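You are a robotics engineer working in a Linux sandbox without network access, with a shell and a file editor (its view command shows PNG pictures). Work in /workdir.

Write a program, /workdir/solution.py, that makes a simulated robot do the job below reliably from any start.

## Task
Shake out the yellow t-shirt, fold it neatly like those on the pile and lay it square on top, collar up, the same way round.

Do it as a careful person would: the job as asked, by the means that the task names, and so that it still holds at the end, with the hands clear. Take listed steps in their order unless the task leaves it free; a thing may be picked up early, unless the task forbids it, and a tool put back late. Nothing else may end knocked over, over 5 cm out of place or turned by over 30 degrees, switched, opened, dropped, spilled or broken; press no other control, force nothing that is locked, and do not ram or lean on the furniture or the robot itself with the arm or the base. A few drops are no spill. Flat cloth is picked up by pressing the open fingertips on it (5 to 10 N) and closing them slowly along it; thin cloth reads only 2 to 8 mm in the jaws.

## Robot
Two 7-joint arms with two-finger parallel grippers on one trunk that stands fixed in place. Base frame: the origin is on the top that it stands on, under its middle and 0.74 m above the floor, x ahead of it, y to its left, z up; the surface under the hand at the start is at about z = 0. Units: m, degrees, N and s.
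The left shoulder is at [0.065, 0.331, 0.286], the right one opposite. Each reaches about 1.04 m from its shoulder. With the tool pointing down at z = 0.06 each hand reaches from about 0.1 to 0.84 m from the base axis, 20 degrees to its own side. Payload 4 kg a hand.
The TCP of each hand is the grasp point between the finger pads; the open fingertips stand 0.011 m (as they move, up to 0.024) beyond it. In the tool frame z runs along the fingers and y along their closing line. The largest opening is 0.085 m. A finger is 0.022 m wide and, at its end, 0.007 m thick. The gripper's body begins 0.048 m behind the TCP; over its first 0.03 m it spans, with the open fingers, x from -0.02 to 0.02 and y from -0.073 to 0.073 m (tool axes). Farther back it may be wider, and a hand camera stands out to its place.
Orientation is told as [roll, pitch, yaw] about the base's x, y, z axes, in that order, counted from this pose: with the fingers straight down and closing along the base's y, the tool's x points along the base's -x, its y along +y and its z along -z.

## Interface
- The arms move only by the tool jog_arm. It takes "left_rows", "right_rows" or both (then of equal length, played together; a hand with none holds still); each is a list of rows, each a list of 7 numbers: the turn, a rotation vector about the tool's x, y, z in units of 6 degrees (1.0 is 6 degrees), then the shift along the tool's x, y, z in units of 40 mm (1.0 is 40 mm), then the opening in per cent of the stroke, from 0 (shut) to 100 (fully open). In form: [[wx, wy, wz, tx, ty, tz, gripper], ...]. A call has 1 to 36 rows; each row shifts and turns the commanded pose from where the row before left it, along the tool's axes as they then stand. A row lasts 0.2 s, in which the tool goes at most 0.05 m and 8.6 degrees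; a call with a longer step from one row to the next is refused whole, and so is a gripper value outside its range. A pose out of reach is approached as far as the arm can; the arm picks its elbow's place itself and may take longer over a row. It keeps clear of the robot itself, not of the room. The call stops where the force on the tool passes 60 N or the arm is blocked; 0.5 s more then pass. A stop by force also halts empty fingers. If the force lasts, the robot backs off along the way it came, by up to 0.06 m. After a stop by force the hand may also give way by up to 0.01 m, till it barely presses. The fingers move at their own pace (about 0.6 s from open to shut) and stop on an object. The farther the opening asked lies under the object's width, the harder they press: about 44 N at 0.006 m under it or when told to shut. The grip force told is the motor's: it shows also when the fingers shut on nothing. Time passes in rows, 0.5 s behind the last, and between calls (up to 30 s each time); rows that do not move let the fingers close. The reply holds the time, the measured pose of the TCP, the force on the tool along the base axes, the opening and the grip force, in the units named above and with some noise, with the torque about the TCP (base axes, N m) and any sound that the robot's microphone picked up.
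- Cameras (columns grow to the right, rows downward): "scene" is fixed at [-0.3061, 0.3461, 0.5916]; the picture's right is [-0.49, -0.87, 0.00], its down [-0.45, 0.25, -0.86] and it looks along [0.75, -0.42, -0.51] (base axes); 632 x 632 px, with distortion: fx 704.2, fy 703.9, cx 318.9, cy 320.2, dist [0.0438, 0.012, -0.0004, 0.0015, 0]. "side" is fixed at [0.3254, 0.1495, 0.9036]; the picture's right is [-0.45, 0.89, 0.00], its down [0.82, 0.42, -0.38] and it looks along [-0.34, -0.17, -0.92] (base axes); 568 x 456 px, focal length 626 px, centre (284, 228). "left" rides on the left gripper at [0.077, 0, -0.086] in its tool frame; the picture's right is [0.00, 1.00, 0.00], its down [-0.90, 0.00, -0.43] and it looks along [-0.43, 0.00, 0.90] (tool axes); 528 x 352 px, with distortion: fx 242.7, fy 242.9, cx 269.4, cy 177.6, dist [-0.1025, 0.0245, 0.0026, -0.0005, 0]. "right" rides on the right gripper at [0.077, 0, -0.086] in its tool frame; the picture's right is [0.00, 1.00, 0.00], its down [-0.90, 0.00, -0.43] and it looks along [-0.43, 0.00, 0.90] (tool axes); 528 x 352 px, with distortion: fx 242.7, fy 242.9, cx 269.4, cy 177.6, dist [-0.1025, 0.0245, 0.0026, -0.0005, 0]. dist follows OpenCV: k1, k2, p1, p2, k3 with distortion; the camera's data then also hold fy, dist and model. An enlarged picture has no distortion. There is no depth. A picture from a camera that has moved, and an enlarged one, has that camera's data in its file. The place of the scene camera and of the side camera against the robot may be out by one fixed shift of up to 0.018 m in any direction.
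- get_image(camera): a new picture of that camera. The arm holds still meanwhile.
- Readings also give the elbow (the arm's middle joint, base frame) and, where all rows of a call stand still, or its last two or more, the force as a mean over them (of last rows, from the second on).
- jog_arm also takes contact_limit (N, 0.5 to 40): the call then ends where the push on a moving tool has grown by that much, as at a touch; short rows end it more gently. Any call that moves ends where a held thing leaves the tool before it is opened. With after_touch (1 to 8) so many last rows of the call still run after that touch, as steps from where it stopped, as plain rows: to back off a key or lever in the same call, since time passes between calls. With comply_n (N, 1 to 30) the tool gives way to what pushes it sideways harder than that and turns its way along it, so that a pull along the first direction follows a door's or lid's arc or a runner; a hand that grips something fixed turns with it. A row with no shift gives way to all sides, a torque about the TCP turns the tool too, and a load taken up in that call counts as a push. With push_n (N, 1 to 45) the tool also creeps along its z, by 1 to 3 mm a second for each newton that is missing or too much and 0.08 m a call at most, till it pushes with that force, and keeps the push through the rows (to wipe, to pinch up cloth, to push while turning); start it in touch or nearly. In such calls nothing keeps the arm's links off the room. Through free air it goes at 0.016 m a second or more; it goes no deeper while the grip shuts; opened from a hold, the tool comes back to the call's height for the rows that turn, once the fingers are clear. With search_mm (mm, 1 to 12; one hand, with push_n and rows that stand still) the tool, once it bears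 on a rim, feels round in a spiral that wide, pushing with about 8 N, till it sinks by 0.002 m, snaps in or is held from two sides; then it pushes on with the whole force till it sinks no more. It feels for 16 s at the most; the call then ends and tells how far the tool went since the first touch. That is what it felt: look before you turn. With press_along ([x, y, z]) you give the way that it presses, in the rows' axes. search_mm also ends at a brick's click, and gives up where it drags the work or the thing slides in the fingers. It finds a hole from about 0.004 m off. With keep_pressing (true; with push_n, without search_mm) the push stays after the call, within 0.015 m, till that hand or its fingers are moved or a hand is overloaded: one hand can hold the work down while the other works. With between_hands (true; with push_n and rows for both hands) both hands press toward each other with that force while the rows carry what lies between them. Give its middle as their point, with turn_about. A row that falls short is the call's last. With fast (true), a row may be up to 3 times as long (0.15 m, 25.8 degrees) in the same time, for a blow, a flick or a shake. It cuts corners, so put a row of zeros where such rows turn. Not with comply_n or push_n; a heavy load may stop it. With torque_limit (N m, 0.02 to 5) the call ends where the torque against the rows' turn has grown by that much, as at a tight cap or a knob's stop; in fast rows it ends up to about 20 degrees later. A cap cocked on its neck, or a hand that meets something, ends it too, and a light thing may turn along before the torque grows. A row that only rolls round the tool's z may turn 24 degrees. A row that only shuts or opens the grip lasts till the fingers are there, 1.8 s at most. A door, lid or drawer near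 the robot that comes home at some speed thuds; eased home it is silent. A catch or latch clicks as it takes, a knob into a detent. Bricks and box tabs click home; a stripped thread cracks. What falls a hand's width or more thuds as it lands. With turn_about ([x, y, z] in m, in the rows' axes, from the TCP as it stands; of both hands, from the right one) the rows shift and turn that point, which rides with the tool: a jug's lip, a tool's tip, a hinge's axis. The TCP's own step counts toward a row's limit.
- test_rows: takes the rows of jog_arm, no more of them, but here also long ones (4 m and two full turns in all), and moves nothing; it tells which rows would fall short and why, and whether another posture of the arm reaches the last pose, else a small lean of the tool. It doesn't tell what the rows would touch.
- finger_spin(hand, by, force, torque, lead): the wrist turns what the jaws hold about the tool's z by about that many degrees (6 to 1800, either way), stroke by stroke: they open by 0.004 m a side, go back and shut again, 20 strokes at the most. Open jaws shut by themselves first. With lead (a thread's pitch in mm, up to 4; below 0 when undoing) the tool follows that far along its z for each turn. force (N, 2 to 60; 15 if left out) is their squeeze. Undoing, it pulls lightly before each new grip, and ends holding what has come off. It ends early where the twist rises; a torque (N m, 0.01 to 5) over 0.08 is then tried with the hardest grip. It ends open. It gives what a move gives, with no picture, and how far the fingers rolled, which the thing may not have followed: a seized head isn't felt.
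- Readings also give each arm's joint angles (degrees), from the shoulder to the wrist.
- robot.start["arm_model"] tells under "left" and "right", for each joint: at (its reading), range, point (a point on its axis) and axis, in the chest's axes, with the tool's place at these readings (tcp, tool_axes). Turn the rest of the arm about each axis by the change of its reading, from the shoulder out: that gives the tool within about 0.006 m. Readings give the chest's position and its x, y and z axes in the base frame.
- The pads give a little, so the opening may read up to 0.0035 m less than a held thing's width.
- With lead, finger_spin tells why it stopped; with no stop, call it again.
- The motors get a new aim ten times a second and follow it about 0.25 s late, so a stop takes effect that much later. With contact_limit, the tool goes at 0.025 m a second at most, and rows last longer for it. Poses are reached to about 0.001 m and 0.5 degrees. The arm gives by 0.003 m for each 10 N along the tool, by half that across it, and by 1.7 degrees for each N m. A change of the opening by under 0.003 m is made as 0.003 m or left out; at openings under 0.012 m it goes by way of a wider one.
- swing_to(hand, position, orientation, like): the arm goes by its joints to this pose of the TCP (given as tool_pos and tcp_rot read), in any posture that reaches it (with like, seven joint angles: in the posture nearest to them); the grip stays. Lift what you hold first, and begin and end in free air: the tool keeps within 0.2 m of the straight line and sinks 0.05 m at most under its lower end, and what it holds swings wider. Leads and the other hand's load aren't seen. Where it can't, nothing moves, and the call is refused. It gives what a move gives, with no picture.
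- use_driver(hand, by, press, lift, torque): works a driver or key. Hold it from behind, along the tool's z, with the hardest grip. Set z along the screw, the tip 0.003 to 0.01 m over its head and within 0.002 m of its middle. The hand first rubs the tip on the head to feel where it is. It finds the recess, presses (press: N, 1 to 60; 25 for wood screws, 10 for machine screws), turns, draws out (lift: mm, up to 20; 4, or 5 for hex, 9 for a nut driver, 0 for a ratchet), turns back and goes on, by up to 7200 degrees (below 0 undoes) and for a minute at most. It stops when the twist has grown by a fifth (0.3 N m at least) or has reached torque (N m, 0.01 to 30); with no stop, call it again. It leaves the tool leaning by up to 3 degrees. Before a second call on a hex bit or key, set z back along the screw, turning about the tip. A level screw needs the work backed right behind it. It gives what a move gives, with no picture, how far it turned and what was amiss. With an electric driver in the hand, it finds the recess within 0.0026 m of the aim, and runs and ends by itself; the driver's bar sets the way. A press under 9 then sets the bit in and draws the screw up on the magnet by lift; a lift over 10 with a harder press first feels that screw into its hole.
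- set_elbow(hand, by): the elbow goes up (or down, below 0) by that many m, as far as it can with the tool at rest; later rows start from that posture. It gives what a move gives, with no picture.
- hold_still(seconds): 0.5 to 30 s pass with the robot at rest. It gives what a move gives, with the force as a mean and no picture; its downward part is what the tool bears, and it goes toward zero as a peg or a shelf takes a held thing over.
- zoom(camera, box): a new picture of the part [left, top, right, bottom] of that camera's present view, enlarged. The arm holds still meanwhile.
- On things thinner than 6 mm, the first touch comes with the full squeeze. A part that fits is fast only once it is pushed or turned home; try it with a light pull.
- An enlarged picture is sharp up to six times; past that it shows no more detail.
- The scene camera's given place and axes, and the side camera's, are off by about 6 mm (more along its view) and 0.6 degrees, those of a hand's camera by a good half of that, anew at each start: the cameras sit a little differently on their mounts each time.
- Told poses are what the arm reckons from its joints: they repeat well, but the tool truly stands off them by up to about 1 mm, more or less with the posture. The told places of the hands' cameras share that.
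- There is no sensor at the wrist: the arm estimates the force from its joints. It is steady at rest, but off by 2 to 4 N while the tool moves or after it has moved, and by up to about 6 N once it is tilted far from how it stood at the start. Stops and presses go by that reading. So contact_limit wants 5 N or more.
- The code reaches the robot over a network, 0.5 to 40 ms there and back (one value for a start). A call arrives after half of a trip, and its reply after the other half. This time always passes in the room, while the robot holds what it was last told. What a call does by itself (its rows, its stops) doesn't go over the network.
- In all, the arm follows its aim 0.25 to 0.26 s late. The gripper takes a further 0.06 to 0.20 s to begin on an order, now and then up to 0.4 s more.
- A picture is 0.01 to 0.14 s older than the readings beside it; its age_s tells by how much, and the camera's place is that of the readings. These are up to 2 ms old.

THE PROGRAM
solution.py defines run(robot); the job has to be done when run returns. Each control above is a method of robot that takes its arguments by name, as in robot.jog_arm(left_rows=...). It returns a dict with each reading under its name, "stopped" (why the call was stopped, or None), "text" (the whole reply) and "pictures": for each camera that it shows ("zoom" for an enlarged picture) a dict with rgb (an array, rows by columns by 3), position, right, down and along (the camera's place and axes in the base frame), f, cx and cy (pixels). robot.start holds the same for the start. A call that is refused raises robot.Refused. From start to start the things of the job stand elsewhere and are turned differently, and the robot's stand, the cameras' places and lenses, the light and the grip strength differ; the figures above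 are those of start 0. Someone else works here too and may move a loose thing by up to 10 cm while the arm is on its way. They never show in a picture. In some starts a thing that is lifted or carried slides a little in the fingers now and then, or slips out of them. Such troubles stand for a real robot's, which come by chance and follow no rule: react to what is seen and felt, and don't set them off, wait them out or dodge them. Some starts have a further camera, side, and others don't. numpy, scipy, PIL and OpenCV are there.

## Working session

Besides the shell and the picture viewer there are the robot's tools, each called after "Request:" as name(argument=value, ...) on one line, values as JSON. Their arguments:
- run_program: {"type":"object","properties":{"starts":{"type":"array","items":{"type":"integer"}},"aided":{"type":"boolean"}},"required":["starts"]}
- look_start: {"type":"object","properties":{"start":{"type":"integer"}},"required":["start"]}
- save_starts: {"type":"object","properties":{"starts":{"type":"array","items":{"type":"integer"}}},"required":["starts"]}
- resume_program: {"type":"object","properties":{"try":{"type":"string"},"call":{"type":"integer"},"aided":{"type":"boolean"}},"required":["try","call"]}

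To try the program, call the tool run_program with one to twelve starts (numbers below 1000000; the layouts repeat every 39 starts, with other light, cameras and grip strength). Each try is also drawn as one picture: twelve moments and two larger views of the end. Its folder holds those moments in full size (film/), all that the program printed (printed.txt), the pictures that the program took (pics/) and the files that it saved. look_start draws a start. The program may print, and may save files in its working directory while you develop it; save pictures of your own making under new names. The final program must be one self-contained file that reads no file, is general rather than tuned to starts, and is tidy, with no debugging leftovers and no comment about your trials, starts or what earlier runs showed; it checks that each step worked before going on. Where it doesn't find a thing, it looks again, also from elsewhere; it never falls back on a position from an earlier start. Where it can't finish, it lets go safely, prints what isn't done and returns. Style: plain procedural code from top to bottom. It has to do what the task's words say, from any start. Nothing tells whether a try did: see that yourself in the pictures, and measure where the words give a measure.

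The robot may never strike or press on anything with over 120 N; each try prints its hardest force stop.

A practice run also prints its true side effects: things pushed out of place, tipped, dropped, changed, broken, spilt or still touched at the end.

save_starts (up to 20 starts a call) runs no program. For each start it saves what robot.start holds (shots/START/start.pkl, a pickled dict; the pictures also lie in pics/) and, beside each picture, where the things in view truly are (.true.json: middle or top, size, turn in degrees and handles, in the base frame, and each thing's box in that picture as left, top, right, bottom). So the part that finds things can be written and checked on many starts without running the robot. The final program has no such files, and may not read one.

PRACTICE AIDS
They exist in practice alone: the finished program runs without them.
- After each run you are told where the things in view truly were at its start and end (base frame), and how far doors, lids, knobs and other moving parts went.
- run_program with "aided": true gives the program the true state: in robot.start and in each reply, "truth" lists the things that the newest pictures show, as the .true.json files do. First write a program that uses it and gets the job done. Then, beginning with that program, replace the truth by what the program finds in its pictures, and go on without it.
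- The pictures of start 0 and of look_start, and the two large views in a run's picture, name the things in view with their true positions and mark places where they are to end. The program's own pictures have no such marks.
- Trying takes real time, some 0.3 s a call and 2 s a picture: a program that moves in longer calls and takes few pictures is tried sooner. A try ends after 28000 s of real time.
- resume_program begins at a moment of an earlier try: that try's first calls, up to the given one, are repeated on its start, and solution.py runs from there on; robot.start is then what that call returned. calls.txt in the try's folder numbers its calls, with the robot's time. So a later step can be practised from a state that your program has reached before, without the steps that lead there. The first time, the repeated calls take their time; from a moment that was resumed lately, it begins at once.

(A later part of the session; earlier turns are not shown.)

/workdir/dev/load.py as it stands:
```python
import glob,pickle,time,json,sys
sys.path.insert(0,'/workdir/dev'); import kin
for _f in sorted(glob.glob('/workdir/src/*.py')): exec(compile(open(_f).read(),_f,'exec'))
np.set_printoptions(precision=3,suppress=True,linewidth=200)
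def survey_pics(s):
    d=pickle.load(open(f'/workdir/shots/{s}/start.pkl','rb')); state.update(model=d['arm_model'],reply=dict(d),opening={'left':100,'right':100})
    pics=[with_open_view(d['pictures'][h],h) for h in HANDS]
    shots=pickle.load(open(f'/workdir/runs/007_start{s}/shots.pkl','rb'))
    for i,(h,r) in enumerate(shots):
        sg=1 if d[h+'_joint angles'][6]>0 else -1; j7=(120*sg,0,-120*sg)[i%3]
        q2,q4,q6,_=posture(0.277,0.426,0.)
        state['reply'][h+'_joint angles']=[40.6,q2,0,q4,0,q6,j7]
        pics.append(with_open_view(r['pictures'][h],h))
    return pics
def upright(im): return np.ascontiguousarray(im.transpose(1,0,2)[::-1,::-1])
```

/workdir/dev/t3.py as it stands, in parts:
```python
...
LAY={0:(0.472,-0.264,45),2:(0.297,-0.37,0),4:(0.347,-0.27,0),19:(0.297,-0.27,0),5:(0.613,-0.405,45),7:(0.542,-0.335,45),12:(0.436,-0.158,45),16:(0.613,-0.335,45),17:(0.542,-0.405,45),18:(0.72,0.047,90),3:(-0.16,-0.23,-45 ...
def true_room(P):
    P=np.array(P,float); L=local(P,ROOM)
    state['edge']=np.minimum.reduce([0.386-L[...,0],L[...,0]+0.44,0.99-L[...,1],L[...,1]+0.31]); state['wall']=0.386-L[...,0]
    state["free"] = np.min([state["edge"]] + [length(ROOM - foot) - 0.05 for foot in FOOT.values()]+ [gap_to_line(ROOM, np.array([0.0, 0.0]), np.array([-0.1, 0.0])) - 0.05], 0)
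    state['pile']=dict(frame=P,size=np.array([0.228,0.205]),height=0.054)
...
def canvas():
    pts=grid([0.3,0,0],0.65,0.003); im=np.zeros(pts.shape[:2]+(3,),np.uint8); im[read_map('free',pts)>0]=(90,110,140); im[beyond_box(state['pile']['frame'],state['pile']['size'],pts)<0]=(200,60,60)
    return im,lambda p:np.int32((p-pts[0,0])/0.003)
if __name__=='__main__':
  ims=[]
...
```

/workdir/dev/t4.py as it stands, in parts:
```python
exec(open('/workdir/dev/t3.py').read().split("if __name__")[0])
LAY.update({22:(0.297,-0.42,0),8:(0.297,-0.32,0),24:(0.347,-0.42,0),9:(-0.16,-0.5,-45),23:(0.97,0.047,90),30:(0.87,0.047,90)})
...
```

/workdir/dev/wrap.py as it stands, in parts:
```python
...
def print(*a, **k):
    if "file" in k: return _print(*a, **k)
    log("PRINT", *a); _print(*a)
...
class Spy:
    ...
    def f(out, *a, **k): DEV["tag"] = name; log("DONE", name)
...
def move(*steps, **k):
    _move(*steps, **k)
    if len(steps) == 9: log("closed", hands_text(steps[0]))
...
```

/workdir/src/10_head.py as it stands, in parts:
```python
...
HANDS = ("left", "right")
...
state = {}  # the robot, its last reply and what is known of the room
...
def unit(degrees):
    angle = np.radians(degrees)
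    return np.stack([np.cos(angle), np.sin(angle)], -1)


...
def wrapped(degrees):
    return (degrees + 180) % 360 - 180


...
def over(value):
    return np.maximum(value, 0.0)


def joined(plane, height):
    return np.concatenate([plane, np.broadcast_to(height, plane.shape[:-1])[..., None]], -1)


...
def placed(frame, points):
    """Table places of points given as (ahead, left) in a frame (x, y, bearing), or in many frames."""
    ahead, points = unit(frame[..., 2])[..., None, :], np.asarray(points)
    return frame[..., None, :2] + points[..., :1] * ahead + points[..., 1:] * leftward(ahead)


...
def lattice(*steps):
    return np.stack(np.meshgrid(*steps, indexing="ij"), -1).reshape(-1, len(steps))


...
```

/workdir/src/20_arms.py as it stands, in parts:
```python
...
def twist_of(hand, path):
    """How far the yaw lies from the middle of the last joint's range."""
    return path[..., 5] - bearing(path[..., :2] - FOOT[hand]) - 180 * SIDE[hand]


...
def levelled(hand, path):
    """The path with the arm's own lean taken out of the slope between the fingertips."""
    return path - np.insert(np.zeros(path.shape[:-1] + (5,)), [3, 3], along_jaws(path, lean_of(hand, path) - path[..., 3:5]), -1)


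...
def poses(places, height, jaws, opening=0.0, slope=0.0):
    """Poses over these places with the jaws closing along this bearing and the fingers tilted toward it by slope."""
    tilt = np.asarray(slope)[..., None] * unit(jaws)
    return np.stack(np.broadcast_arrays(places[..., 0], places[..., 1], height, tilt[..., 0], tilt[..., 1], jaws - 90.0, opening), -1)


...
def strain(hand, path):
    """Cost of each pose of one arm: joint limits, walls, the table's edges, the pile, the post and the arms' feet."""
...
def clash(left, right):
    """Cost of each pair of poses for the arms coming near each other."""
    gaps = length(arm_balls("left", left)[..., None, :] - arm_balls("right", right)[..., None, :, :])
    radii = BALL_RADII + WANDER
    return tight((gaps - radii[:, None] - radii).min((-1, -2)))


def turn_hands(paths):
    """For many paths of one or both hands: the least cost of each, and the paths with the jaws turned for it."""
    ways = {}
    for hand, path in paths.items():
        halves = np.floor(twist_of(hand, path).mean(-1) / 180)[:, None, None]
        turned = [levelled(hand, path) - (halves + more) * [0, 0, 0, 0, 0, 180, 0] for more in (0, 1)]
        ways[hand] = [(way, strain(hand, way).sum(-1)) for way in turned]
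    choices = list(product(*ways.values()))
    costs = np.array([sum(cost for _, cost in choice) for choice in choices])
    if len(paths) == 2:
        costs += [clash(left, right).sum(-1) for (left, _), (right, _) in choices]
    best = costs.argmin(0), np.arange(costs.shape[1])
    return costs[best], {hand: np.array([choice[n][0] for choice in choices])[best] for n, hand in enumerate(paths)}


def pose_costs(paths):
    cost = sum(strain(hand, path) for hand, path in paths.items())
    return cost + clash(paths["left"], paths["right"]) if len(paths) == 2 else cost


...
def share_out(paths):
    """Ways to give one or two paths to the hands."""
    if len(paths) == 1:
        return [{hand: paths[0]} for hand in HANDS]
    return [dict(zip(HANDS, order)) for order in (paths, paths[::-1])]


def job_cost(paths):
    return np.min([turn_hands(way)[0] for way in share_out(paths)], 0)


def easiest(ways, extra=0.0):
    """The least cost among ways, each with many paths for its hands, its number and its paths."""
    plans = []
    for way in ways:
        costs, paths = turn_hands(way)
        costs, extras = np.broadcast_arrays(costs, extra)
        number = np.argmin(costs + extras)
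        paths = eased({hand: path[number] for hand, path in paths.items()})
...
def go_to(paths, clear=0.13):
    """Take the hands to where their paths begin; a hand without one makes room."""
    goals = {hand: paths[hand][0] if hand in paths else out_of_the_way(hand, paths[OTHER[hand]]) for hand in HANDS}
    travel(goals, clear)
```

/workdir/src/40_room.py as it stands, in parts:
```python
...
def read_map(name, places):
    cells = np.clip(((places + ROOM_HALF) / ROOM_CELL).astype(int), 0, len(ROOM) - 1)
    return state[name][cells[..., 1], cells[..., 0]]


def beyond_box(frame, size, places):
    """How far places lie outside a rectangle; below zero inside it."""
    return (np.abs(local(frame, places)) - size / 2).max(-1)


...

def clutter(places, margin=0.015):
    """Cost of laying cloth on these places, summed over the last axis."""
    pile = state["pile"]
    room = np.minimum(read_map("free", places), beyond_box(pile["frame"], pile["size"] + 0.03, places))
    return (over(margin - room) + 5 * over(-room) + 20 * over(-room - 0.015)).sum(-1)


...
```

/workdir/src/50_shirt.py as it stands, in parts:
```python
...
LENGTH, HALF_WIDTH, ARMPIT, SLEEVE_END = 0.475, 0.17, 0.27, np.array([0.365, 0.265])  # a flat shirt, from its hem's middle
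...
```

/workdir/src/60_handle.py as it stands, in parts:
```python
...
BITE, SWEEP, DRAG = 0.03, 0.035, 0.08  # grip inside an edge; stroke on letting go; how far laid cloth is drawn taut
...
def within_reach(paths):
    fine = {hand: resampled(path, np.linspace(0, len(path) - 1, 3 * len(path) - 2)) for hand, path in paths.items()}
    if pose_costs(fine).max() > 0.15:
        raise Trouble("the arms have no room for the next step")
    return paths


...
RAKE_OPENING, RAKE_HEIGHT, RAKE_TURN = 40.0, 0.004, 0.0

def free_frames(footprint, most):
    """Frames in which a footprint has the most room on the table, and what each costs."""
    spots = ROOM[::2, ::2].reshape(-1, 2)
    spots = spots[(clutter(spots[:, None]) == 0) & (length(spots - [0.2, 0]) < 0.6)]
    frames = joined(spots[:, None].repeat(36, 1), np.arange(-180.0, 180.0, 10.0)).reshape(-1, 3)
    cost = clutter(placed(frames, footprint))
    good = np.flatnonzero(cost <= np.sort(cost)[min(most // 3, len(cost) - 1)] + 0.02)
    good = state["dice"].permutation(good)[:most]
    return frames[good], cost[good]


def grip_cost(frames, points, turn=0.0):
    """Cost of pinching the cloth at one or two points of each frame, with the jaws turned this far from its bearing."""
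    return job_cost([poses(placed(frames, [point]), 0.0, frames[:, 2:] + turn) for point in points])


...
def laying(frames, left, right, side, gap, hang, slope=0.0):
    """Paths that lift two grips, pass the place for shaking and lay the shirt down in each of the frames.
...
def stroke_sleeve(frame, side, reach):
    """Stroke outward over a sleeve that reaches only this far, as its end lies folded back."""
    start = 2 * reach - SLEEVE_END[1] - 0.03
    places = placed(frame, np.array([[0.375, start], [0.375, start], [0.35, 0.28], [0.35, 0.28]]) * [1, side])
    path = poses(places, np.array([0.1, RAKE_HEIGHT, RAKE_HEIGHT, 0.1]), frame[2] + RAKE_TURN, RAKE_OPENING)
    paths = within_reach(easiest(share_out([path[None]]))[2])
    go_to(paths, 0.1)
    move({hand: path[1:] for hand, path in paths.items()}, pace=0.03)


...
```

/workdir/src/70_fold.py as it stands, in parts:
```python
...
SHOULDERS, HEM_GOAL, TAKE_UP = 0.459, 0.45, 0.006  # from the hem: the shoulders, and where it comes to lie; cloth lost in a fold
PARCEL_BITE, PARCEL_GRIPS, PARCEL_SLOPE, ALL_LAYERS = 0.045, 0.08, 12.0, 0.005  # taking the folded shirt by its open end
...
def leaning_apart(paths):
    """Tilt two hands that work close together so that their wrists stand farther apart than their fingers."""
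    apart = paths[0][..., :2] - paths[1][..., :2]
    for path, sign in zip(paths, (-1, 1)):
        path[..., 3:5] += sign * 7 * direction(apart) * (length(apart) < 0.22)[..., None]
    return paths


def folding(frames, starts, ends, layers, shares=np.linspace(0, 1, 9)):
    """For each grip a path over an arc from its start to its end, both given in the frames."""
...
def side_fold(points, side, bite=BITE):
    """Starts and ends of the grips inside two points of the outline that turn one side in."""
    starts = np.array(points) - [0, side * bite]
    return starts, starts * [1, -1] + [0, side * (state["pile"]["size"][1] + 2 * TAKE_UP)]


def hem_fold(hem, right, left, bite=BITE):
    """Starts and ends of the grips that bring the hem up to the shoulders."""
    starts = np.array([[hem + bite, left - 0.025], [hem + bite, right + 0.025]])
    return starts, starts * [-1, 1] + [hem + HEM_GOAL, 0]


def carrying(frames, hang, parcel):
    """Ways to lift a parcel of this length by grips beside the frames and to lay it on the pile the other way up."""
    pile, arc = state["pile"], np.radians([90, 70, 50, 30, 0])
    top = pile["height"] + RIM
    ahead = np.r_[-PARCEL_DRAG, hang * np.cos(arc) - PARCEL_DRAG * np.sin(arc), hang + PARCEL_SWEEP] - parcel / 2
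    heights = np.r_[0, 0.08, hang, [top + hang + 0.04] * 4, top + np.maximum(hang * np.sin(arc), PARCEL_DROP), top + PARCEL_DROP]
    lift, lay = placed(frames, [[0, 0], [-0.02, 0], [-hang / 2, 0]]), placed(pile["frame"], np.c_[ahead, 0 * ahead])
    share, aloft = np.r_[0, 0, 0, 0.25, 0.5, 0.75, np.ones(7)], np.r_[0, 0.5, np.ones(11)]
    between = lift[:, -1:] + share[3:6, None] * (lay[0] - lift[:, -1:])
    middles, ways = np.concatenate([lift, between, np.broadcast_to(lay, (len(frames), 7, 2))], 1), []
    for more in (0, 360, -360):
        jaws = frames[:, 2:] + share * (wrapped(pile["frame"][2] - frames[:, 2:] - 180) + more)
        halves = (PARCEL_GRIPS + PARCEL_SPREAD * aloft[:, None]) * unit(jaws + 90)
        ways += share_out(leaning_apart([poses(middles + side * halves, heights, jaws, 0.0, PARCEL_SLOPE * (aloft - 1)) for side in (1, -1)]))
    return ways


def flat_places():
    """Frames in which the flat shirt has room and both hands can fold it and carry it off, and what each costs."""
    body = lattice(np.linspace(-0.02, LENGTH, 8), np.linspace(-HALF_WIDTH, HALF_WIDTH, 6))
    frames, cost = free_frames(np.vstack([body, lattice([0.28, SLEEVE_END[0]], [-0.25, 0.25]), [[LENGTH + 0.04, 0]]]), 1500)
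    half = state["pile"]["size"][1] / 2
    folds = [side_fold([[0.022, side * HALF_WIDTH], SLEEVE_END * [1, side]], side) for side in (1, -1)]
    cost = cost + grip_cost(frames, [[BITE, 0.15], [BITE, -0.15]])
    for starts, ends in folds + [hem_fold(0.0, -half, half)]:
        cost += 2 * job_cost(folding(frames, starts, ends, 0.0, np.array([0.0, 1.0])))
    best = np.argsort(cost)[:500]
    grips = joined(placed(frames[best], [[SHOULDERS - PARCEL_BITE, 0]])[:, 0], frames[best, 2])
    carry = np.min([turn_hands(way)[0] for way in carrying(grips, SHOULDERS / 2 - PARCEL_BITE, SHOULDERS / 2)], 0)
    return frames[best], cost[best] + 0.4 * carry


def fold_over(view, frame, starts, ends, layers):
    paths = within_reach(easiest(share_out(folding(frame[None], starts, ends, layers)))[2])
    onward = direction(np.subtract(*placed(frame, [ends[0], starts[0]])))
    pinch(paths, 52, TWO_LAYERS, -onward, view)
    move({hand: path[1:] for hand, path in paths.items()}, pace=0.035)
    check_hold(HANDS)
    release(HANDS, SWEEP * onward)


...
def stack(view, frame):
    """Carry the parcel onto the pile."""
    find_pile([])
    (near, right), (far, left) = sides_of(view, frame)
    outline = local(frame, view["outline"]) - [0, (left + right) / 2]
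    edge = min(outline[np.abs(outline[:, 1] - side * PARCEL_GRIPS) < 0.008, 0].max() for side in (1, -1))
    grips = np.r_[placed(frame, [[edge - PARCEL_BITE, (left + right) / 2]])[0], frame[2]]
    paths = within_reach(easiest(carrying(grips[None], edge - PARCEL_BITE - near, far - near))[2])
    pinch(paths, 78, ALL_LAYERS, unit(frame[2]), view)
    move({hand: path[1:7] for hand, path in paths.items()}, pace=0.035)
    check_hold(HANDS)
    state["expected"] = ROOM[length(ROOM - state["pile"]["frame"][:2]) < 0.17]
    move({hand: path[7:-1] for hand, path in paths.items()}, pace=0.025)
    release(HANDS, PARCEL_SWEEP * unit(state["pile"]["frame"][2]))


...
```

```bash
cd /workdir && cat dev/t3.py | head -30; python3 - <<'EOF'
def sub(path, old, new, count=1):
    s = open(path).read()
    assert old in s, (path, old)
    open(path, "w").write(s.replace(old, new, count))
s = open("src/70_fold.py").read()
a, b = s.index("def flat_places():"), s.index("def fold_over(")
s = s[:a] + '''def folding_cost(frames):
    """Cost of taking a shirt that lies flat in each of the frames by its hem, of folding it and of lifting it off."""
    half = state["pile"]["size"][1] / 2
    folds = [side_fold([[0.022, side * HALF_WIDTH], SLEEVE_END * [1, side]], side) for side in (1, -1)] + [hem_fold(0.0, -half, half)]
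    steps = [job_cost(folding(frames, *fold, 0.0, np.array([0.0, 1.0]))) for fold in folds]
    steps += [job_cost(folding(frames, *hem_fold(HEM_GOAL - 0.06, -half, half), 0.0, np.zeros(1)))]
    steps += [grip_cost(frames, [[BITE, 0.15], [BITE, -0.15]])]
    return 2 * np.sum(steps, 0) + 6 * over(np.max(steps, 0) - 0.05)


def flat_places():
    """Frames in which the flat shirt has room and both hands can fold it and carry it off, and what each costs."""
    footprint = np.vstack([lattice(np.linspace(-0.02, LENGTH, 8), np.linspace(-HALF_WIDTH, HALF_WIDTH, 6)),
                           lattice([0.28], [-0.22, 0.22]), SLEEVE_END * [[1, 1], [1, -1]], [[LENGTH + 0.02, 0]]])
    frames, cost = free_frames(footprint, 1500, 700)
    for keep, nudge in ((100, 0.015), (60, 0.007), (400, 0.0)):
        cost = clutter(placed(frames, footprint)) + folding_cost(frames)
        best = np.argsort(cost)[:keep]
        frames, cost = frames[best], cost[best]
        if nudge:
            frames = np.vstack([frames] + [frames + state["dice"].normal(0, nudge, frames.shape) * [1, 1, 300] for _ in range(9)])
    grips = joined(placed(frames, [[SHOULDERS - PARCEL_BITE, 0]])[:, 0], frames[:, 2])
    carry = np.min([turn_hands(way)[0] for way in carrying(grips, SHOULDERS / 2 - PARCEL_BITE, SHOULDERS / 2)], 0)
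    return frames, cost + 0.4 * carry


''' + s[b:]
open("src/70_fold.py", "w").write(s)
H = "src/60_handle.py"
sub(H, '''def free_frames(footprint, most):
    """Frames in which a footprint has the most room on the table, and what each costs."""''', '''def free_frames(footprint, most, least=200):
    """Frames in which a footprint has the most room on the table, and what each costs."""''')
sub(H, "np.sort(cost)[min(most // 3, len(cost) - 1)] + 0.02", "np.sort(cost)[:least][-1] + 0.02")
sub(H, '''    start = 2 * reach - SLEEVE_END[1] - 0.03
    places = placed(frame, np.array([[0.375, start], [0.375, start], [0.35, 0.28], [0.35, 0.28]]) * [1, side])
    path = poses(places, np.array([0.1, RAKE_HEIGHT, RAKE_HEIGHT, 0.1]), frame[2] + RAKE_TURN, RAKE_OPENING)
    paths = within_reach(easiest(share_out([path[None]]))[2])
    go_to(paths, 0.1)
    move({hand: path[1:] for hand, path in paths.items()}, pace=0.03)
''', '''    start, ends = 2 * reach - SLEEVE_END[1] - 0.03, np.array([0.28, 0.26, 0.24, 0.22])
    places = [placed(frame, np.repeat([[0.375, side * start], [0.35, side * end]], 2, 0)) for end in ends]
    paths = poses(np.array(places), np.array([0.1, RAKE_HEIGHT, RAKE_HEIGHT, 0.1]), frame[2] + RAKE_TURN, RAKE_OPENING)
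    paths = within_reach(easiest(share_out([paths]), -ends)[2])
    go_to(paths, 0.1)
    move({hand: path[1:] for hand, path in paths.items()}, pace=0.03)
''')
EOF
cat > dev/t5.py <<'EOF'
exec(open('/workdir/dev/t3.py').read().split("if __name__")[0])
LAY.update({22:(0.297,-0.42,0),8:(0.297,-0.32,0),24:(0.347,-0.42,0),9:(-0.16,-0.5,-45),23:(0.97,0.047,90),30:(0.87,0.047,90)})
SHAPE=np.array([[0,.17],[.27,.17],[.28,.22],[.365,.265],[.43,.16],[.475,.05],[.475,-.05],[.43,-.16],[.365,-.265],[.28,-.22],[.27,-.17],[0,-.17]])
state['holds']=[]; ims=[]; state['dice']=np.random.default_rng(0)
for s,P in LAY.items():
    if len(sys.argv)>1 and str(s) not in sys.argv[1:]: continue
    true_room(P); state['pile']['size']=np.array([0.232,0.208]); t=time.time(); frames,cost=flat_places(); t1=time.time()-t
    im,px=canvas()
    for side,col in ((-1,(255,255,0)),):
        grips=[(np.array([0.35,0.15]),0.),(np.array([0.35,-0.15]),0.)]
        ways=[laying(frames,*grips[::o],side*o,0.3,LENGTH-BITE) for o in (1,-1)]
        c,n,paths=easiest(ways,cost); f=frames[n]; out=[pose_costs(paths).max()]
        half=0.1065
        for (a,b),lay in [(side_fold([[0.022, sd * HALF_WIDTH], SLEEVE_END * [1, sd]], sd),0.014) for sd in (1,-1)]+[(hem_fold(0,-half,half),0.022)]:
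            out.append(pose_costs(easiest(share_out(folding(f[None],a,b,lay)))[2]).max())
        g=np.r_[placed(f,[[SHOULDERS-0.04,0]])[0],f[2]]
        pc=pose_costs(easiest(carrying(g[None],0.19,0.24))[2])
        print(s,f,'clutter %.2f'%clutter(placed(f,SHAPE)),'lay/folds',np.round(out,2),'carry',pc.round(2),'%.0f %.0f'%(t1,time.time()-t))
        cv2.polylines(im,[px(placed(f,SHAPE))],True,col,1)
    im=upright(im); cv2.putText(im,str(s),(5,25),0,0.8,(255,255,255),2); ims.append(cv2.resize(im,(320,320),interpolation=cv2.INTER_AREA))
while len(ims)%6: ims.append(ims[0]*0)
cv2.imwrite('v/a.png',np.vstack([np.hstack(ims[i:i+6]) for i in range(0,len(ims),6)])[:,:,::-1])
EOF
timeout 500 python3 dev/t5.py
```

```text
# planner on true layouts
exec(open('/workdir/dev/load.py').read())
LAY={0:(0.472,-0.264,45),2:(0.297,-0.37,0),4:(0.347,-0.27,0),19:(0.297,-0.27,0),5:(0.613,-0.405,45),7:(0.542,-0.335,45),12:(0.436,-0.158,45),16:(0.613,-0.335,45),17:(0.542,-0.405,45),18:(0.72,0.047,90),3:(-0.16,-0.23,-45),27:(-0.28,-0.04,-90)}
def true_room(P):
    P=np.array(P,float); L=local(P,ROOM)
    state['edge']=np.minimum.reduce([0.386-L[...,0],L[...,0]+0.44,0.99-L[...,1],L[...,1]+0.31]); state['wall']=0.386-L[...,0]
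    state["free"] = np.min([state["edge"]] + [length(ROOM - foot) - 0.05 for foot in FOOT.values()]+ [gap_to_line(ROOM, np.array([0.0, 0.0]), np.array([-0.1, 0.0])) - 0.05], 0)
    state['pile']=dict(frame=P,size=np.array([0.228,0.205]),height=0.054)
SHAPE=np.array([[0,.17],[.25,.17],[.24,.21],[.32,.26],[.39,.16],[.43,.06],[.43,-.06],[.39,-.16],[.32,-.26],[.24,-.21],[.25,-.17],[0,-.17]])
def canvas():
    pts=grid([0.3,0,0],0.65,0.003); im=np.zeros(pts.shape[:2]+(3,),np.uint8); im[read_map('free',pts)>0]=(90,110,140); im[beyond_box(state['pile']['frame'],state['pile']['size'],pts)<0]=(200,60,60)
    return im,lambda p:np.int32((p-pts[0,0])/0.003)
if __name__=='__main__':
  ims=[]
  for s,P in LAY.items():
    true_room(P); t=time.time(); frames,cost=flat_places(); t1=time.time()-t
    im,px=canvas(); out=[]
    for side,col in ((1,(255,255,0)),(-1,(0,255,0))):
        ac=across_of(unit(frames[:,2]+90*side))
        w=laying(frames,[(np.array([0.35,0.15]),0.),(np.array([0.35,-0.15]),0.)],ac,0.3,0.41)
        w={h:p[:,3:] for h,p in w.items()}
        c,n,paths=easiest([w],cost); out.append((round(c,3),round(cost[n],3),frames[n]))
        cv2.polylines(im,[px(placed(frames[n],SHAPE))],True,col,1)
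    print(s,len(frames),'best fold cost',cost[0].round(3),frames[0],out,round(t1,1),round(time.time()-t,1))
    im=upright(im); cv2.putText(im,str(s),(5,25),0,0.8,(255,255,255),2); ims.append(im)
  cv2.imwrite('v/a.png',np.vstack([np.hstack(ims[i:i+4]) for i in (0,4,8)])[:,:,::-1])
0 [   0.338    0.034 -129.223] clutter 0.15 lay/folds [0.62 0.01 0.12 0.07] carry [0.2  0.02 0.01 0.01 0.01 0.01 0.03 0.03 0.05 0.07 0.09 0.1  0.11] 4 6
2 [   0.475    0.26  -126.47 ] clutter 0.00 lay/folds [0.01 0.01 0.01 0.01] carry [0.02 0.01 0.   0.   0.   0.01 0.01 0.01 0.01 0.   0.   0.   0.  ] 4 6
4 [  0.541  -0.039 129.074] clutter 0.01 lay/folds [0.3  0.03 0.01 0.01] carry [0.4  0.01 0.   0.   0.   0.01 0.06 0.06 0.03 0.01 0.01 0.01 0.01] 5 7
19 [  0.508  -0.037 129.921] clutter 0.01 lay/folds [0.4  0.16 0.05 0.02] carry [0.16 0.01 0.   0.   0.   0.01 0.09 0.09 0.05 0.03 0.01 0.01 0.01] 5 6
5 [  0.528  -0.237 137.453] clutter 0.00 lay/folds [0.01 0.02 0.01 0.01] carry [0.26 0.21 0.16 0.   0.   0.   0.   0.   0.   0.   0.   0.   0.  ] 5 6
7 [  0.475  -0.205 132.736] clutter 0.00 lay/folds [0.1  0.02 0.07 0.01] carry [0.27 0.01 0.01 0.01 0.01 0.01 0.03 0.03 0.01 0.01 0.01 0.01 0.01] 4 6
12 [  0.222   0.216 145.02 ] clutter 0.00 lay/folds [0.45 0.02 0.02 0.18] carry [0.03 0.01 0.02 0.34 0.12 0.01 0.   0.   0.   0.   0.   0.   0.  ] 5 6
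16 [   0.545    0.123 -139.181] clutter 0.00 lay/folds [0.01 0.01 0.01 0.02] carry [0.02 0.   0.   0.   0.   0.   0.   0.   0.   0.   0.   0.   0.  ] 5 6
17 [  0.459  -0.278 127.798] clutter 0.00 lay/folds [0.01 0.01 0.15 0.01] carry [0.23 0.02 0.01 0.01 0.01 0.01 0.05 0.05 0.03 0.01 0.01 0.01 0.01] 4 6
18 [  0.504  -0.231 126.428] clutter 0.00 lay/folds [0.09 0.02 0.01 0.01] carry [0.05 0.04 0.07 0.01 0.01 0.01 0.01 0.01 0.03 0.04 0.06 0.07 0.08] 5 6
3 [ 0.179 -0.011 45.798] clutter 0.00 lay/folds [0.28 0.01 0.19 0.06] carry [0.63 0.01 0.01 0.   0.01 0.06 0.1  0.1  0.07 0.06 0.03 0.03 0.02] 5 6
27 [  0.507  -0.214 128.774] clutter 0.00 lay/folds [0.37 0.02 0.01 0.02] carry [0.02 0.   0.01 0.01 0.15 0.02 0.01 0.01 0.01 0.02 0.01 0.02 0.03] 5 6
22 [   0.465    0.265 -125.465] clutter 0.00 lay/folds [0.01 0.01 0.01 0.01] carry [0.03 0.01 0.   0.   0.   0.01 0.05 0.05 0.01 0.   0.   0.   0.  ] 5 7
8 [   0.469    0.273 -126.11 ] clutter 0.00 lay/folds [0.01 0.01 0.01 0.01] carry [0.03 0.01 0.   0.   0.   0.01 0.02 0.02 0.01 0.   0.   0.   0.  ] 5 6
24 [   0.496    0.237 -127.232] clutter 0.00 lay/folds [0.   0.01 0.01 0.01] carry [0.02 0.01 0.   0.   0.   0.01 0.01 0.01 0.   0.   0.   0.   0.  ] 5 7
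9 [  0.533  -0.23  138.246] clutter 0.00 lay/folds [0.01 0.02 0.06 0.02] carry [0.25 0.21 0.15 0.25 0.54 0.01 0.01 0.04 0.01 0.01 0.01 0.01 0.01] 5 6
23 [   0.609    0.142 -142.277] clutter 0.00 lay/folds [0.09 0.01 0.01 0.01] carry [0.02 0.   0.   0.   0.   0.   0.01 0.01 0.03 0.16 0.32 0.48 0.58] 4 6
30 [  0.606  -0.139 140.023] clutter 0.00 lay/folds [0.09 0.01 0.01 0.01] carry [0.21 0.19 0.14 0.01 0.   0.   0.01 0.01 0.01 0.01 0.01 0.01 0.01] 5 6
```

View /workdir/v/a.png

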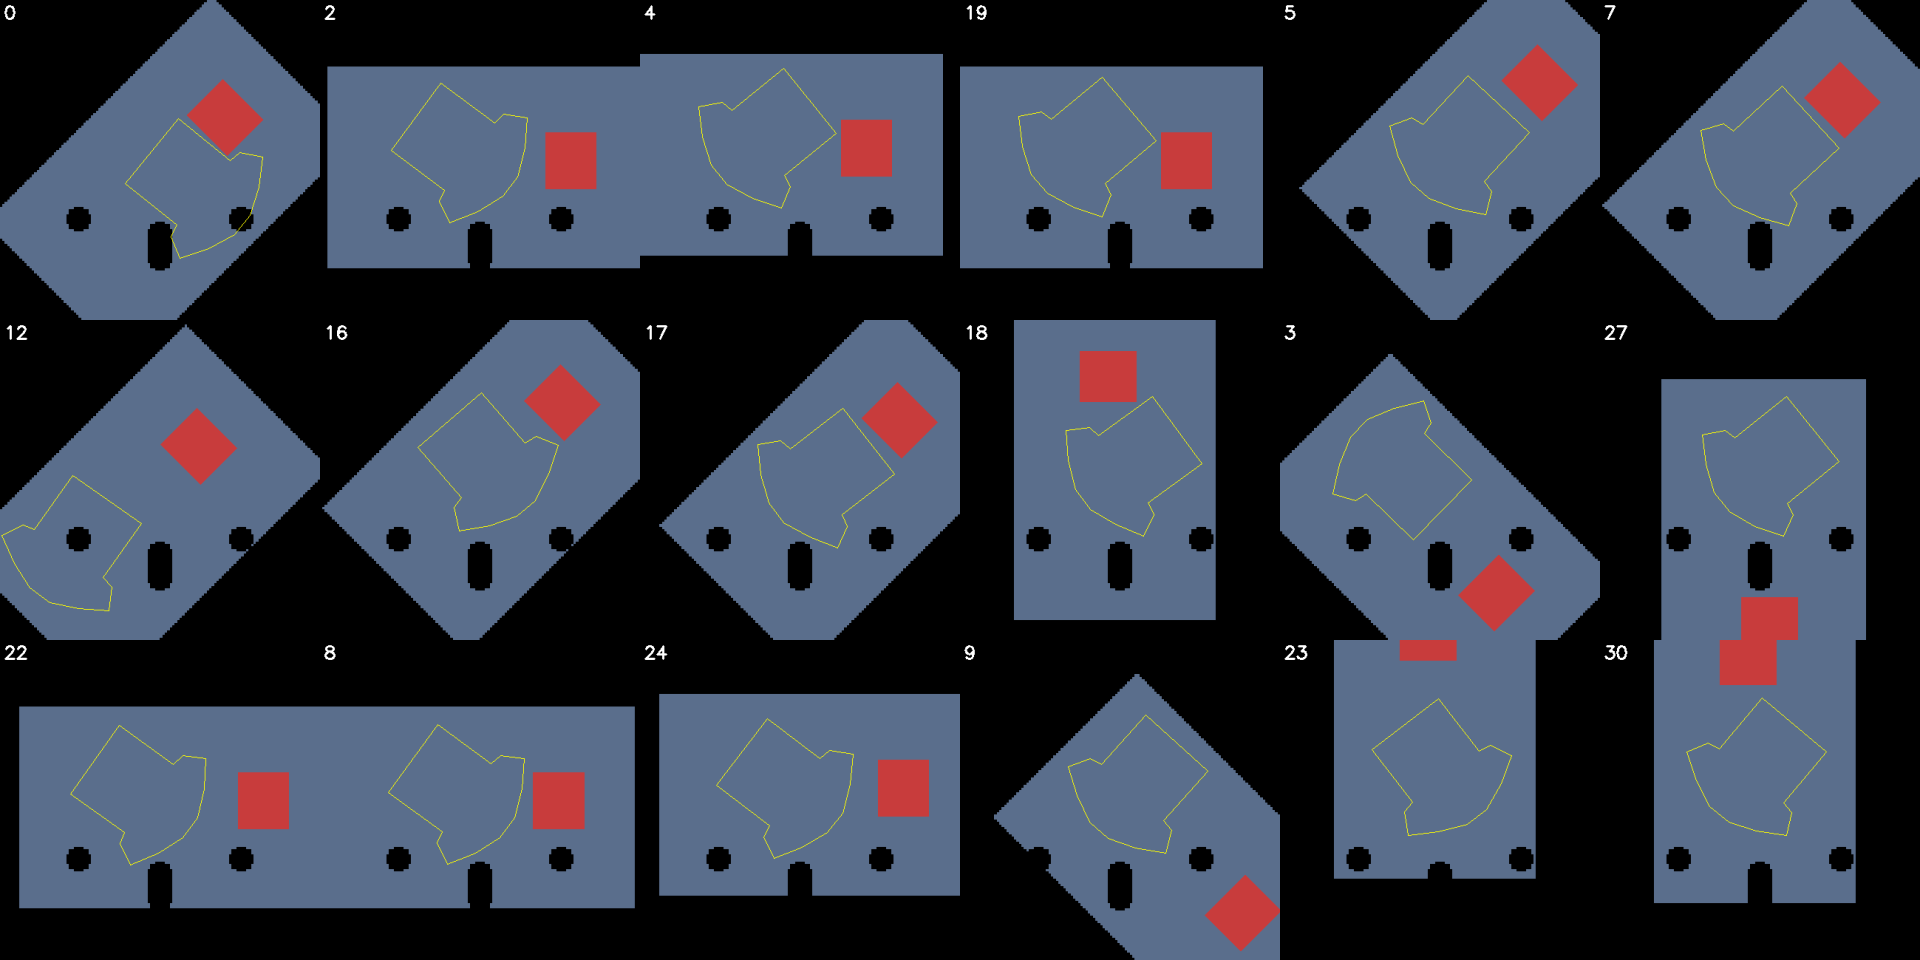

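```bash
cd /workdir && cat > dev/t12.py <<'EOF'
# which steps limit the flat place, per layout
exec(open('/workdir/dev/t3.py').read().split("if __name__")[0])
LAY.update({22:(0.297,-0.42,0),8:(0.297,-0.32,0),24:(0.347,-0.42,0),9:(-0.16,-0.5,-45),23:(0.97,0.047,90),30:(0.87,0.047,90)})
state['holds']=[]; state['dice']=rng=np.random.default_rng(0)
body=lattice(np.linspace(-0.01, LENGTH-0.03, 10), np.linspace(-HALF_WIDTH, HALF_WIDTH, 8)); body=np.vstack([body,[[0.28,0.2],[0.28,-0.2],[0.365,0.23],[0.365,-0.23],[LENGTH,0.05],[LENGTH,-0.05]]])
def worst(paths):
    """least over hand order / half turns / cross tilts of the worst pose cost, tilts chosen pose by pose"""
    out=[]
    for way in share_out(paths):
        opts={}
        for hand,path in way.items():
            halves=np.floor(twist_of(hand,path).mean(-1)/180)[:,None,None]; o=[]
            for more in (0,1):
                p=levelled(hand,path)-(halves+more)*[0,0,0,0,0,180,0]; q=np.array([p]*3); q[...,3:5]+=np.array([0,-9,9])[:,None,None,None]*unit(p[...,5])
                o.append((q,strain(hand,q)))
            opts[hand]=o
        for (l,lc),(r,rc) in product(opts['left'],opts['right']):
            out.append((lc[:,None]+rc[None]+clash(l[:,None],r[None])).min((0,1)).max(-1))
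    return np.min(out,0)
def steps(frames):
    half=0.106; sh=np.array([0.,1.]); S=[]
    pile=state['pile']; room=np.minimum(read_map('free',placed(frames,body)),beyond_box(pile['frame'],pile['size']+0.02,placed(frames,body)))
    S.append(8*over(0.015-room.min(-1)))
    S.append(worst([poses(placed(frames,[[0.03,s*0.15],[0.03+0.525,s*0.15],[0.39,s*0.15]]),np.array([0.012,0.545,0.365]),frames[:,2:]) for s in (1,-1)]))
    for sd in (1,-1): S.append(worst(folding(frames,*side_fold([[0.022,sd*HALF_WIDTH],SLEEVE_END*[1,sd]],sd),0.014,sh)))
    S.append(worst(folding(frames,*hem_fold(0,-half,half),0.022,sh)))
    S.append(worst(leaning_apart([poses(placed(frames,[[SHOULDERS-0.03,s*0.08]]),0.0,frames[:,2:],0.,-SL) for s in (1,-1)])))
    return np.array(S).T
SL=float(sys.argv[1])
for s,P in LAY.items():
    if len(sys.argv)>2 and str(s) not in sys.argv[2:]: continue
    true_room(P); state['pile']['size']=np.array([0.232,0.208]); t=time.time()
    frames,c=free_frames(body,1200,2500); S=steps(frames)
    for nudge in (0.015,0.007):
        k=np.argsort(S.max(1)+0.1*S.sum(1))[:50]; frames=np.vstack([frames[k]]+[frames[k]+rng.normal(0,nudge,(50,3))*[1,1,300] for _ in range(6)]); S=steps(frames)
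    k=np.argsort(S.max(1)+0.1*S.sum(1)); f=frames[k[0]]; other=[j for j in k if abs(wrapped(frames[j,2]-f[2]))>40][:1]
    print(s,f,S[k[0]].round(2),'|',*[(frames[j],S[j].round(2)) for j in other],'%.0f'%(time.time()-t),flush=True)
EOF
(timeout 570 python3 dev/t12.py 12 0 2 4 19 5 7 12 16 17 > /tmp/a.txt & timeout 570 python3 dev/t12.py 12 18 3 27 22 8 24 9 23 30 > /tmp/b.txt; wait; cat /tmp/a.txt /tmp/b.txt)
```

```text
0 [  0.085   0.251 -57.938] [0.16 0.02 0.02 0.17 0.14 0.02] | (array([ 0.097, -0.254, 58.837]), array([0.11, 0.01, 0.19, 0.1 , 0.07, 0.02])) 13
2 [   0.485    0.265 -120.   ] [0.   0.01 0.01 0.01 0.02 0.02] | (array([ 0.348, -0.19 , 90.107]), array([0.  , 0.  , 0.04, 0.05, 0.01, 0.04])) 12
4 [ 0.127  0.011 20.18 ] [0.   0.05 0.01 0.02 0.04 0.02] | (array([   0.477,    0.325, -100.619]), array([0.08, 0.01, 0.06, 0.01, 0.07, 0.02])) 14
19 [ 0.083  0.058 28.459] [0.   0.02 0.07 0.01 0.04 0.06] | (array([   0.429,    0.313, -122.736]), array([0.09, 0.  , 0.06, 0.02, 0.11, 0.11])) 15
5 [  0.452  -0.283 121.461] [0.   0.   0.02 0.01 0.02 0.02] | (array([  0.138,  -0.024, -22.417]), array([0.  , 0.  , 0.01, 0.02, 0.04, 0.02])) 19
7 [  0.268   0.231 -76.005] [0.03 0.02 0.09 0.12 0.03 0.02] | (array([  0.466,  -0.219, 128.037]), array([0.1 , 0.  , 0.08, 0.13, 0.03, 0.08])) 12
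12 [   0.455    0.283 -145.694] [0.   0.15 0.13 0.25 0.19 0.24] | (array([  0.226,   0.117, 138.321]), array([0.24, 0.27, 0.21, 0.01, 0.02, 0.03])) 14
16 [  0.495  -0.219 126.592] [0.   0.   0.01 0.01 0.01 0.02] | (array([   0.506,    0.19 , -129.74 ]), array([0.  , 0.01, 0.01, 0.02, 0.02, 0.02])) 14
17 [  0.076  -0.045 -31.021] [0.14 0.01 0.01 0.04 0.11 0.07] | (array([  0.421,  -0.289, 121.852]), array([0.16, 0.  , 0.02, 0.13, 0.02, 0.03])) 15
18 [  0.498  -0.269 113.119] [0.06 0.05 0.06 0.05 0.02 0.02] | (array([ 0.125, -0.035,  0.   ]), array([0.07, 0.01, 0.01, 0.03, 0.07, 0.02])) 13
3 [ 0.076  0.051 30.44 ] [0.   0.09 0.03 0.02 0.09 0.02] | (array([   0.393,    0.333, -119.615]), array([0.18, 0.01, 0.15, 0.02, 0.15, 0.19])) 12
27 [  0.507  -0.217 127.067] [0.   0.01 0.02 0.01 0.02 0.02] | (array([ 0.303, -0.261, 75.956]), array([0.  , 0.06, 0.03, 0.07, 0.05, 0.02])) 19
22 [   0.485    0.265 -120.   ] [0.   0.01 0.01 0.01 0.02 0.02] | (array([ 0.345, -0.175, 90.   ]), array([0.  , 0.  , 0.07, 0.05, 0.01, 0.07])) 12
8 [   0.454    0.282 -119.793] [0.   0.   0.01 0.02 0.02 0.02] | (array([ 0.079,  0.056, 29.704]), array([0.  , 0.01, 0.03, 0.01, 0.06, 0.02])) 12
24 [   0.501    0.281 -107.432] [0.   0.01 0.02 0.01 0.02 0.02] | (array([  0.466,  -0.234, 101.74 ]), array([0.  , 0.01, 0.01, 0.02, 0.01, 0.02])) 13
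9 [  0.434  -0.292 120.553] [0.   0.01 0.02 0.02 0.02 0.02] | (array([  0.345,   0.185, -90.   ]), array([0.  , 0.1 , 0.1 , 0.07, 0.06, 0.07])) 13
23 [ 0.23  -0.003  0.104] [0.   0.   0.01 0.01 0.01 0.02] | (array([  0.471,   0.266, -90.769]), array([0.  , 0.01, 0.01, 0.01, 0.02, 0.02])) 13
30 [ 0.236 -0.002 -0.384] [0.   0.   0.01 0.01 0.01 0.02] | (array([  0.474,   0.273, -99.607]), array([0.  , 0.01, 0.01, 0.01, 0.02, 0.02])) 13
```

```bash
cd /workdir && python3 - <<'EOF'
def sub(path, old, new, count=1):
    s = open(path).read()
    assert old in s, (path, old)
    open(path, "w").write(s.replace(old, new, count))
A = "src/20_arms.py"
sub(A, '''def turn_hands(paths):
    """For many paths of one or both hands: the least cost of each, and the paths with the jaws turned for it."""
    ways = {}
    for hand, path in paths.items():
        halves = np.floor(twist_of(hand, path).mean(-1) / 180)[:, None, None]
        turned = [levelled(hand, path) - (halves + more) * [0, 0, 0, 0, 0, 180, 0] for more in (0, 1)]
        ways[hand] = [(way, strain(hand, way).sum(-1)) for way in turned]
    choices = list(product(*ways.values()))
''', '''def turnings(hand, paths):
    """Many paths, levelled, in the two ways that the jaws can be turned for them."""
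    halves = np.floor(twist_of(hand, paths).mean(-1) / 180)[:, None, None]
    return [levelled(hand, paths) - (halves + more) * [0, 0, 0, 0, 0, 180, 0] for more in (0, 1)]


def turn_hands(paths):
    """For many paths of one or both hands: the least cost of each, and the paths with the jaws turned for it."""
    choices = list(product(*[[(way, strain(hand, way).sum(-1)) for way in turnings(hand, path)] for hand, path in paths.items()]))
''')
sub(A, '''def job_cost(paths):
    return np.min([turn_hands(way)[0] for way in share_out(paths)], 0)
''', '''def job_cost(paths):
    """For many pairs of paths, the cost of the hardest pose with the hands shared out, turned and tilted at their best."""
    def choices(hand, paths):
        for way in turnings(hand, paths):
            tilted = np.array([way] * 3)
            tilted[..., 3:5] += np.multiply.outer([0, -9, 9], unit(way[..., 5]))
            yield tilted, strain(hand, tilted)

    return np.min([(left_cost[:, None] + right_cost + clash(left[:, None], right)).min((0, 1)).max(-1) for way in share_out(paths)
                   for (left, left_cost), (right, right_cost) in product(*map(choices, HANDS, way.values()))], 0)
''')
R = "src/40_room.py"
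sub(R, '''def clutter(places, margin=0.015):
    """Cost of laying cloth on these places, summed over the last axis."""
    pile = state["pile"]
    room = np.minimum(read_map("free", places), beyond_box(pile["frame"], pile["size"] + 0.03, places))
    return (over(margin - room) + 5 * over(-room) + 20 * over(-room - 0.015)).sum(-1)
''', '''def cramped(places):
    """How far these places fall short of the room that cloth needs on the table."""
    pile = state["pile"]
    return over(0.015 - np.minimum(read_map("free", places), beyond_box(pile["frame"], pile["size"] + 0.02, places)))


def clutter(places):
    """Cost of laying cloth on these places, summed over the last axis."""
    short = cramped(places)
    return (short + 5 * over(short - 0.015) + 20 * over(short - 0.03)).sum(-1)
''')
s = open("src/70_fold.py").read()
a, b = s.index("def folding_cost("), s.index("def fold_over(")
s = s[:a] + '''def flat_cost(frames, footprint, carried):
    """Cost of laying the shirt down by its hem in each of the frames, of folding it there and of taking it off."""
    half = state["pile"]["size"][1] / 2
    folds = [side_fold([[0.022, side * HALF_WIDTH], SLEEVE_END * [1, side]], side) for side in (1, -1)] + [hem_fold(0.0, -half, half)]
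    jobs = [folding(frames, *fold, 0.014, np.array([0.0, 1.0])) for fold in folds]
    jobs.append([poses(placed(frames, [[BITE, side], [LENGTH + DRAG, side]]), np.array([0, LENGTH + 0.07]), frames[:, 2:]) for side in (0.15, -0.15)])
    grips = joined(placed(frames, [[SHOULDERS - PARCEL_BITE, 0]])[:, 0], frames[:, 2])
    carries = carrying(grips, SHOULDERS / 2 - PARCEL_BITE, SHOULDERS / 2)
    costs = [8 * cramped(placed(frames, footprint)).max(-1), *map(job_cost, jobs + [[path[:, :1] for path in carries[0]]])]
    cost = np.max(costs, 0) + 0.1 * np.sum(costs, 0) + 0.5 * cramped(placed(frames, [[SLEEVE_END[0], 0.3], [SLEEVE_END[0], -0.3]])).max(-1)
    return cost + 0.5 * np.min([job_cost(paths) for paths in carries], 0) if carried else cost


def flat_places():
    """Frames in which the flat shirt has room and both hands can fold it and carry it off, and what each costs."""
    footprint = np.vstack([lattice(np.linspace(-0.01, LENGTH - 0.03, 10), np.linspace(-HALF_WIDTH, HALF_WIDTH, 8)),
                           lattice([0.28], [-0.2, 0.2]), lattice(SLEEVE_END[:1], [-0.23, 0.23]), lattice([LENGTH], [-0.05, 0.05])])
    frames = free_frames(footprint, 1200, 2500)[0]
    for nudge in (0.015, 0.007):
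        frames = frames[np.argsort(flat_cost(frames, footprint, False))[:50]]
        frames = np.vstack([frames] + [frames + state["dice"].normal(0, nudge, frames.shape) * [1, 1, 300] for _ in range(5)])
    frames = frames[np.argsort(flat_cost(frames, footprint, False))[:80]]
    return frames, 10 * flat_cost(frames, footprint, True)


''' + s[b:]
open("src/70_fold.py", "w").write(s)
F = "src/70_fold.py"
sub(F, "ways += share_out(leaning_apart([poses(middles + side * halves, heights, jaws, 0.0, PARCEL_SLOPE * (aloft - 1)) for side in (1, -1)]))",
       "ways.append(leaning_apart([poses(middles + side * halves, heights, jaws, 0.0, PARCEL_SLOPE * (aloft - 1)) for side in (1, -1)]))")
sub(F, "    paths = within_reach(easiest(carrying(grips[None], edge - PARCEL_BITE - near, far - near))[2])",
       "    paths = within_reach(easiest(sum(map(share_out, carrying(grips[None], edge - PARCEL_BITE - near, far - near)), []))[2])")
sub("dev/t5.py", "easiest(carrying(g[None],0.19,0.24))", "easiest(sum(map(share_out,carrying(g[None],0.19,0.24)),[]))")
sub("dev/t5.py", "cv2.imwrite('v/a.png'", "cv2.imwrite('v/t5_%s.png'%sys.argv[1]")
EOF
(timeout 570 python3 dev/t5.py 0 2 4 19 5 7 12 16 17 > /tmp/a.txt 2>&1 & timeout 570 python3 dev/t5.py 18 3 27 22 8 24 9 23 30 > /tmp/b.txt 2>&1; wait; cat /tmp/a.txt /tmp/b.txt)
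```

```text
0 [  0.138   0.235 -68.5  ] clutter 0.00 lay/folds [0.13 0.01 0.15 0.03] carry [0.02 0.01 0.   0.   0.   0.01 0.01 0.01 0.01 0.01 0.01 0.01 0.01] 12 14
2 [   0.463    0.278 -118.824] clutter 0.00 lay/folds [0.01 0.01 0.01 0.06] carry [0.02 0.   0.   0.   0.   0.01 0.01 0.01 0.01 0.   0.   0.   0.  ] 16 17
4 [  0.484  -0.092 105.148] clutter 0.00 lay/folds [0.19 0.01 0.02 0.01] carry [0.07 0.01 0.   0.   0.   0.   0.06 0.06 0.03 0.01 0.01 0.01 0.01] 14 15
19 [   0.438    0.326 -109.266] clutter 0.00 lay/folds [0.01 0.01 0.02 0.3 ] carry [0.02 0.   0.   0.   0.   0.01 0.01 0.01 0.01 0.   0.   0.   0.  ] 14 16
5 [  0.443  -0.293 118.33 ] clutter 0.00 lay/folds [0.04 0.02 0.01 0.06] carry [0.03 0.01 0.01 0.01 0.01 0.01 0.04 0.04 0.02 0.01 0.01 0.01 0.01] 13 14
7 [  0.458  -0.208 128.944] clutter 0.00 lay/folds [0.   0.07 0.12 0.01] carry [0.16 0.01 0.01 0.01 0.01 0.01 0.03 0.03 0.01 0.01 0.01 0.01 0.01] 11 12
12 [   0.461    0.25  -147.207] clutter 0.26 lay/folds [0.15 0.21 0.05 0.12] carry [0.26 0.01 0.   0.   0.   0.   0.   0.   0.   0.   0.   0.   0.  ] 17 19
16 [  0.487  -0.218 128.339] clutter 0.00 lay/folds [0.05 0.01 0.01 0.01] carry [0.03 0.01 0.01 0.01 0.01 0.01 0.01 0.01 0.01 0.01 0.01 0.01 0.01] 15 16
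17 [  0.465  -0.287 128.17 ] clutter 0.00 lay/folds [0.04 0.01 0.12 0.07] carry [0.2  0.01 0.01 0.01 0.01 0.01 0.05 0.05 0.03 0.01 0.01 0.01 0.01] 13 15
18 [  0.499  -0.235 123.157] clutter 0.00 lay/folds [0.09 0.02 0.01 0.01] carry [0.04 0.03 0.06 0.01 0.01 0.01 0.01 0.01 0.03 0.04 0.06 0.07 0.08] 13 14
3 [ 0.081  0.042 32.657] clutter 0.00 lay/folds [0.49 0.02 0.02 0.09] carry [0.02 0.   0.   0.01 0.03 0.11 0.1  0.1  0.07 0.06 0.03 0.03 0.02] 13 15
27 [  0.512  -0.218 125.066] clutter 0.00 lay/folds [0.28 0.02 0.01 0.02] carry [0.02 0.01 0.03 0.01 0.11 0.02 0.01 0.01 0.01 0.01 0.01 0.01 0.01] 16 17
22 [   0.477    0.241 -125.021] clutter 0.00 lay/folds [0.01 0.01 0.02 0.02] carry [0.02 0.01 0.   0.   0.   0.01 0.05 0.05 0.01 0.   0.   0.   0.  ] 14 16
8 [   0.456    0.275 -121.527] clutter 0.00 lay/folds [0.01 0.01 0.02 0.01] carry [0.02 0.01 0.   0.   0.   0.01 0.02 0.02 0.01 0.   0.   0.   0.  ] 14 16
24 [   0.517    0.228 -124.962] clutter 0.00 lay/folds [0.01 0.01 0.01 0.01] carry [0.02 0.   0.   0.   0.   0.01 0.01 0.01 0.   0.   0.   0.   0.  ] 12 13
9 [  0.468  -0.266 127.27 ] clutter 0.00 lay/folds [0.01 0.01 0.03 0.02] carry [0.03 0.01 0.   0.01 0.01 0.28 0.26 0.29 0.2  0.16 0.13 0.11 0.1 ] 15 17
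23 [  0.487   0.256 -99.403] clutter 0.00 lay/folds [0.1  0.01 0.01 0.01] carry [0.02 0.   0.   0.   0.01 0.04 0.31 0.32 0.14 0.05 0.03 0.03 0.01] 15 16
30 [   0.486    0.271 -101.625] clutter 0.00 lay/folds [0.04 0.01 0.01 0.01] carry [0.02 0.   0.   0.   0.   0.03 0.05 0.05 0.04 0.02 0.01 0.01 0.01] 13 14
```

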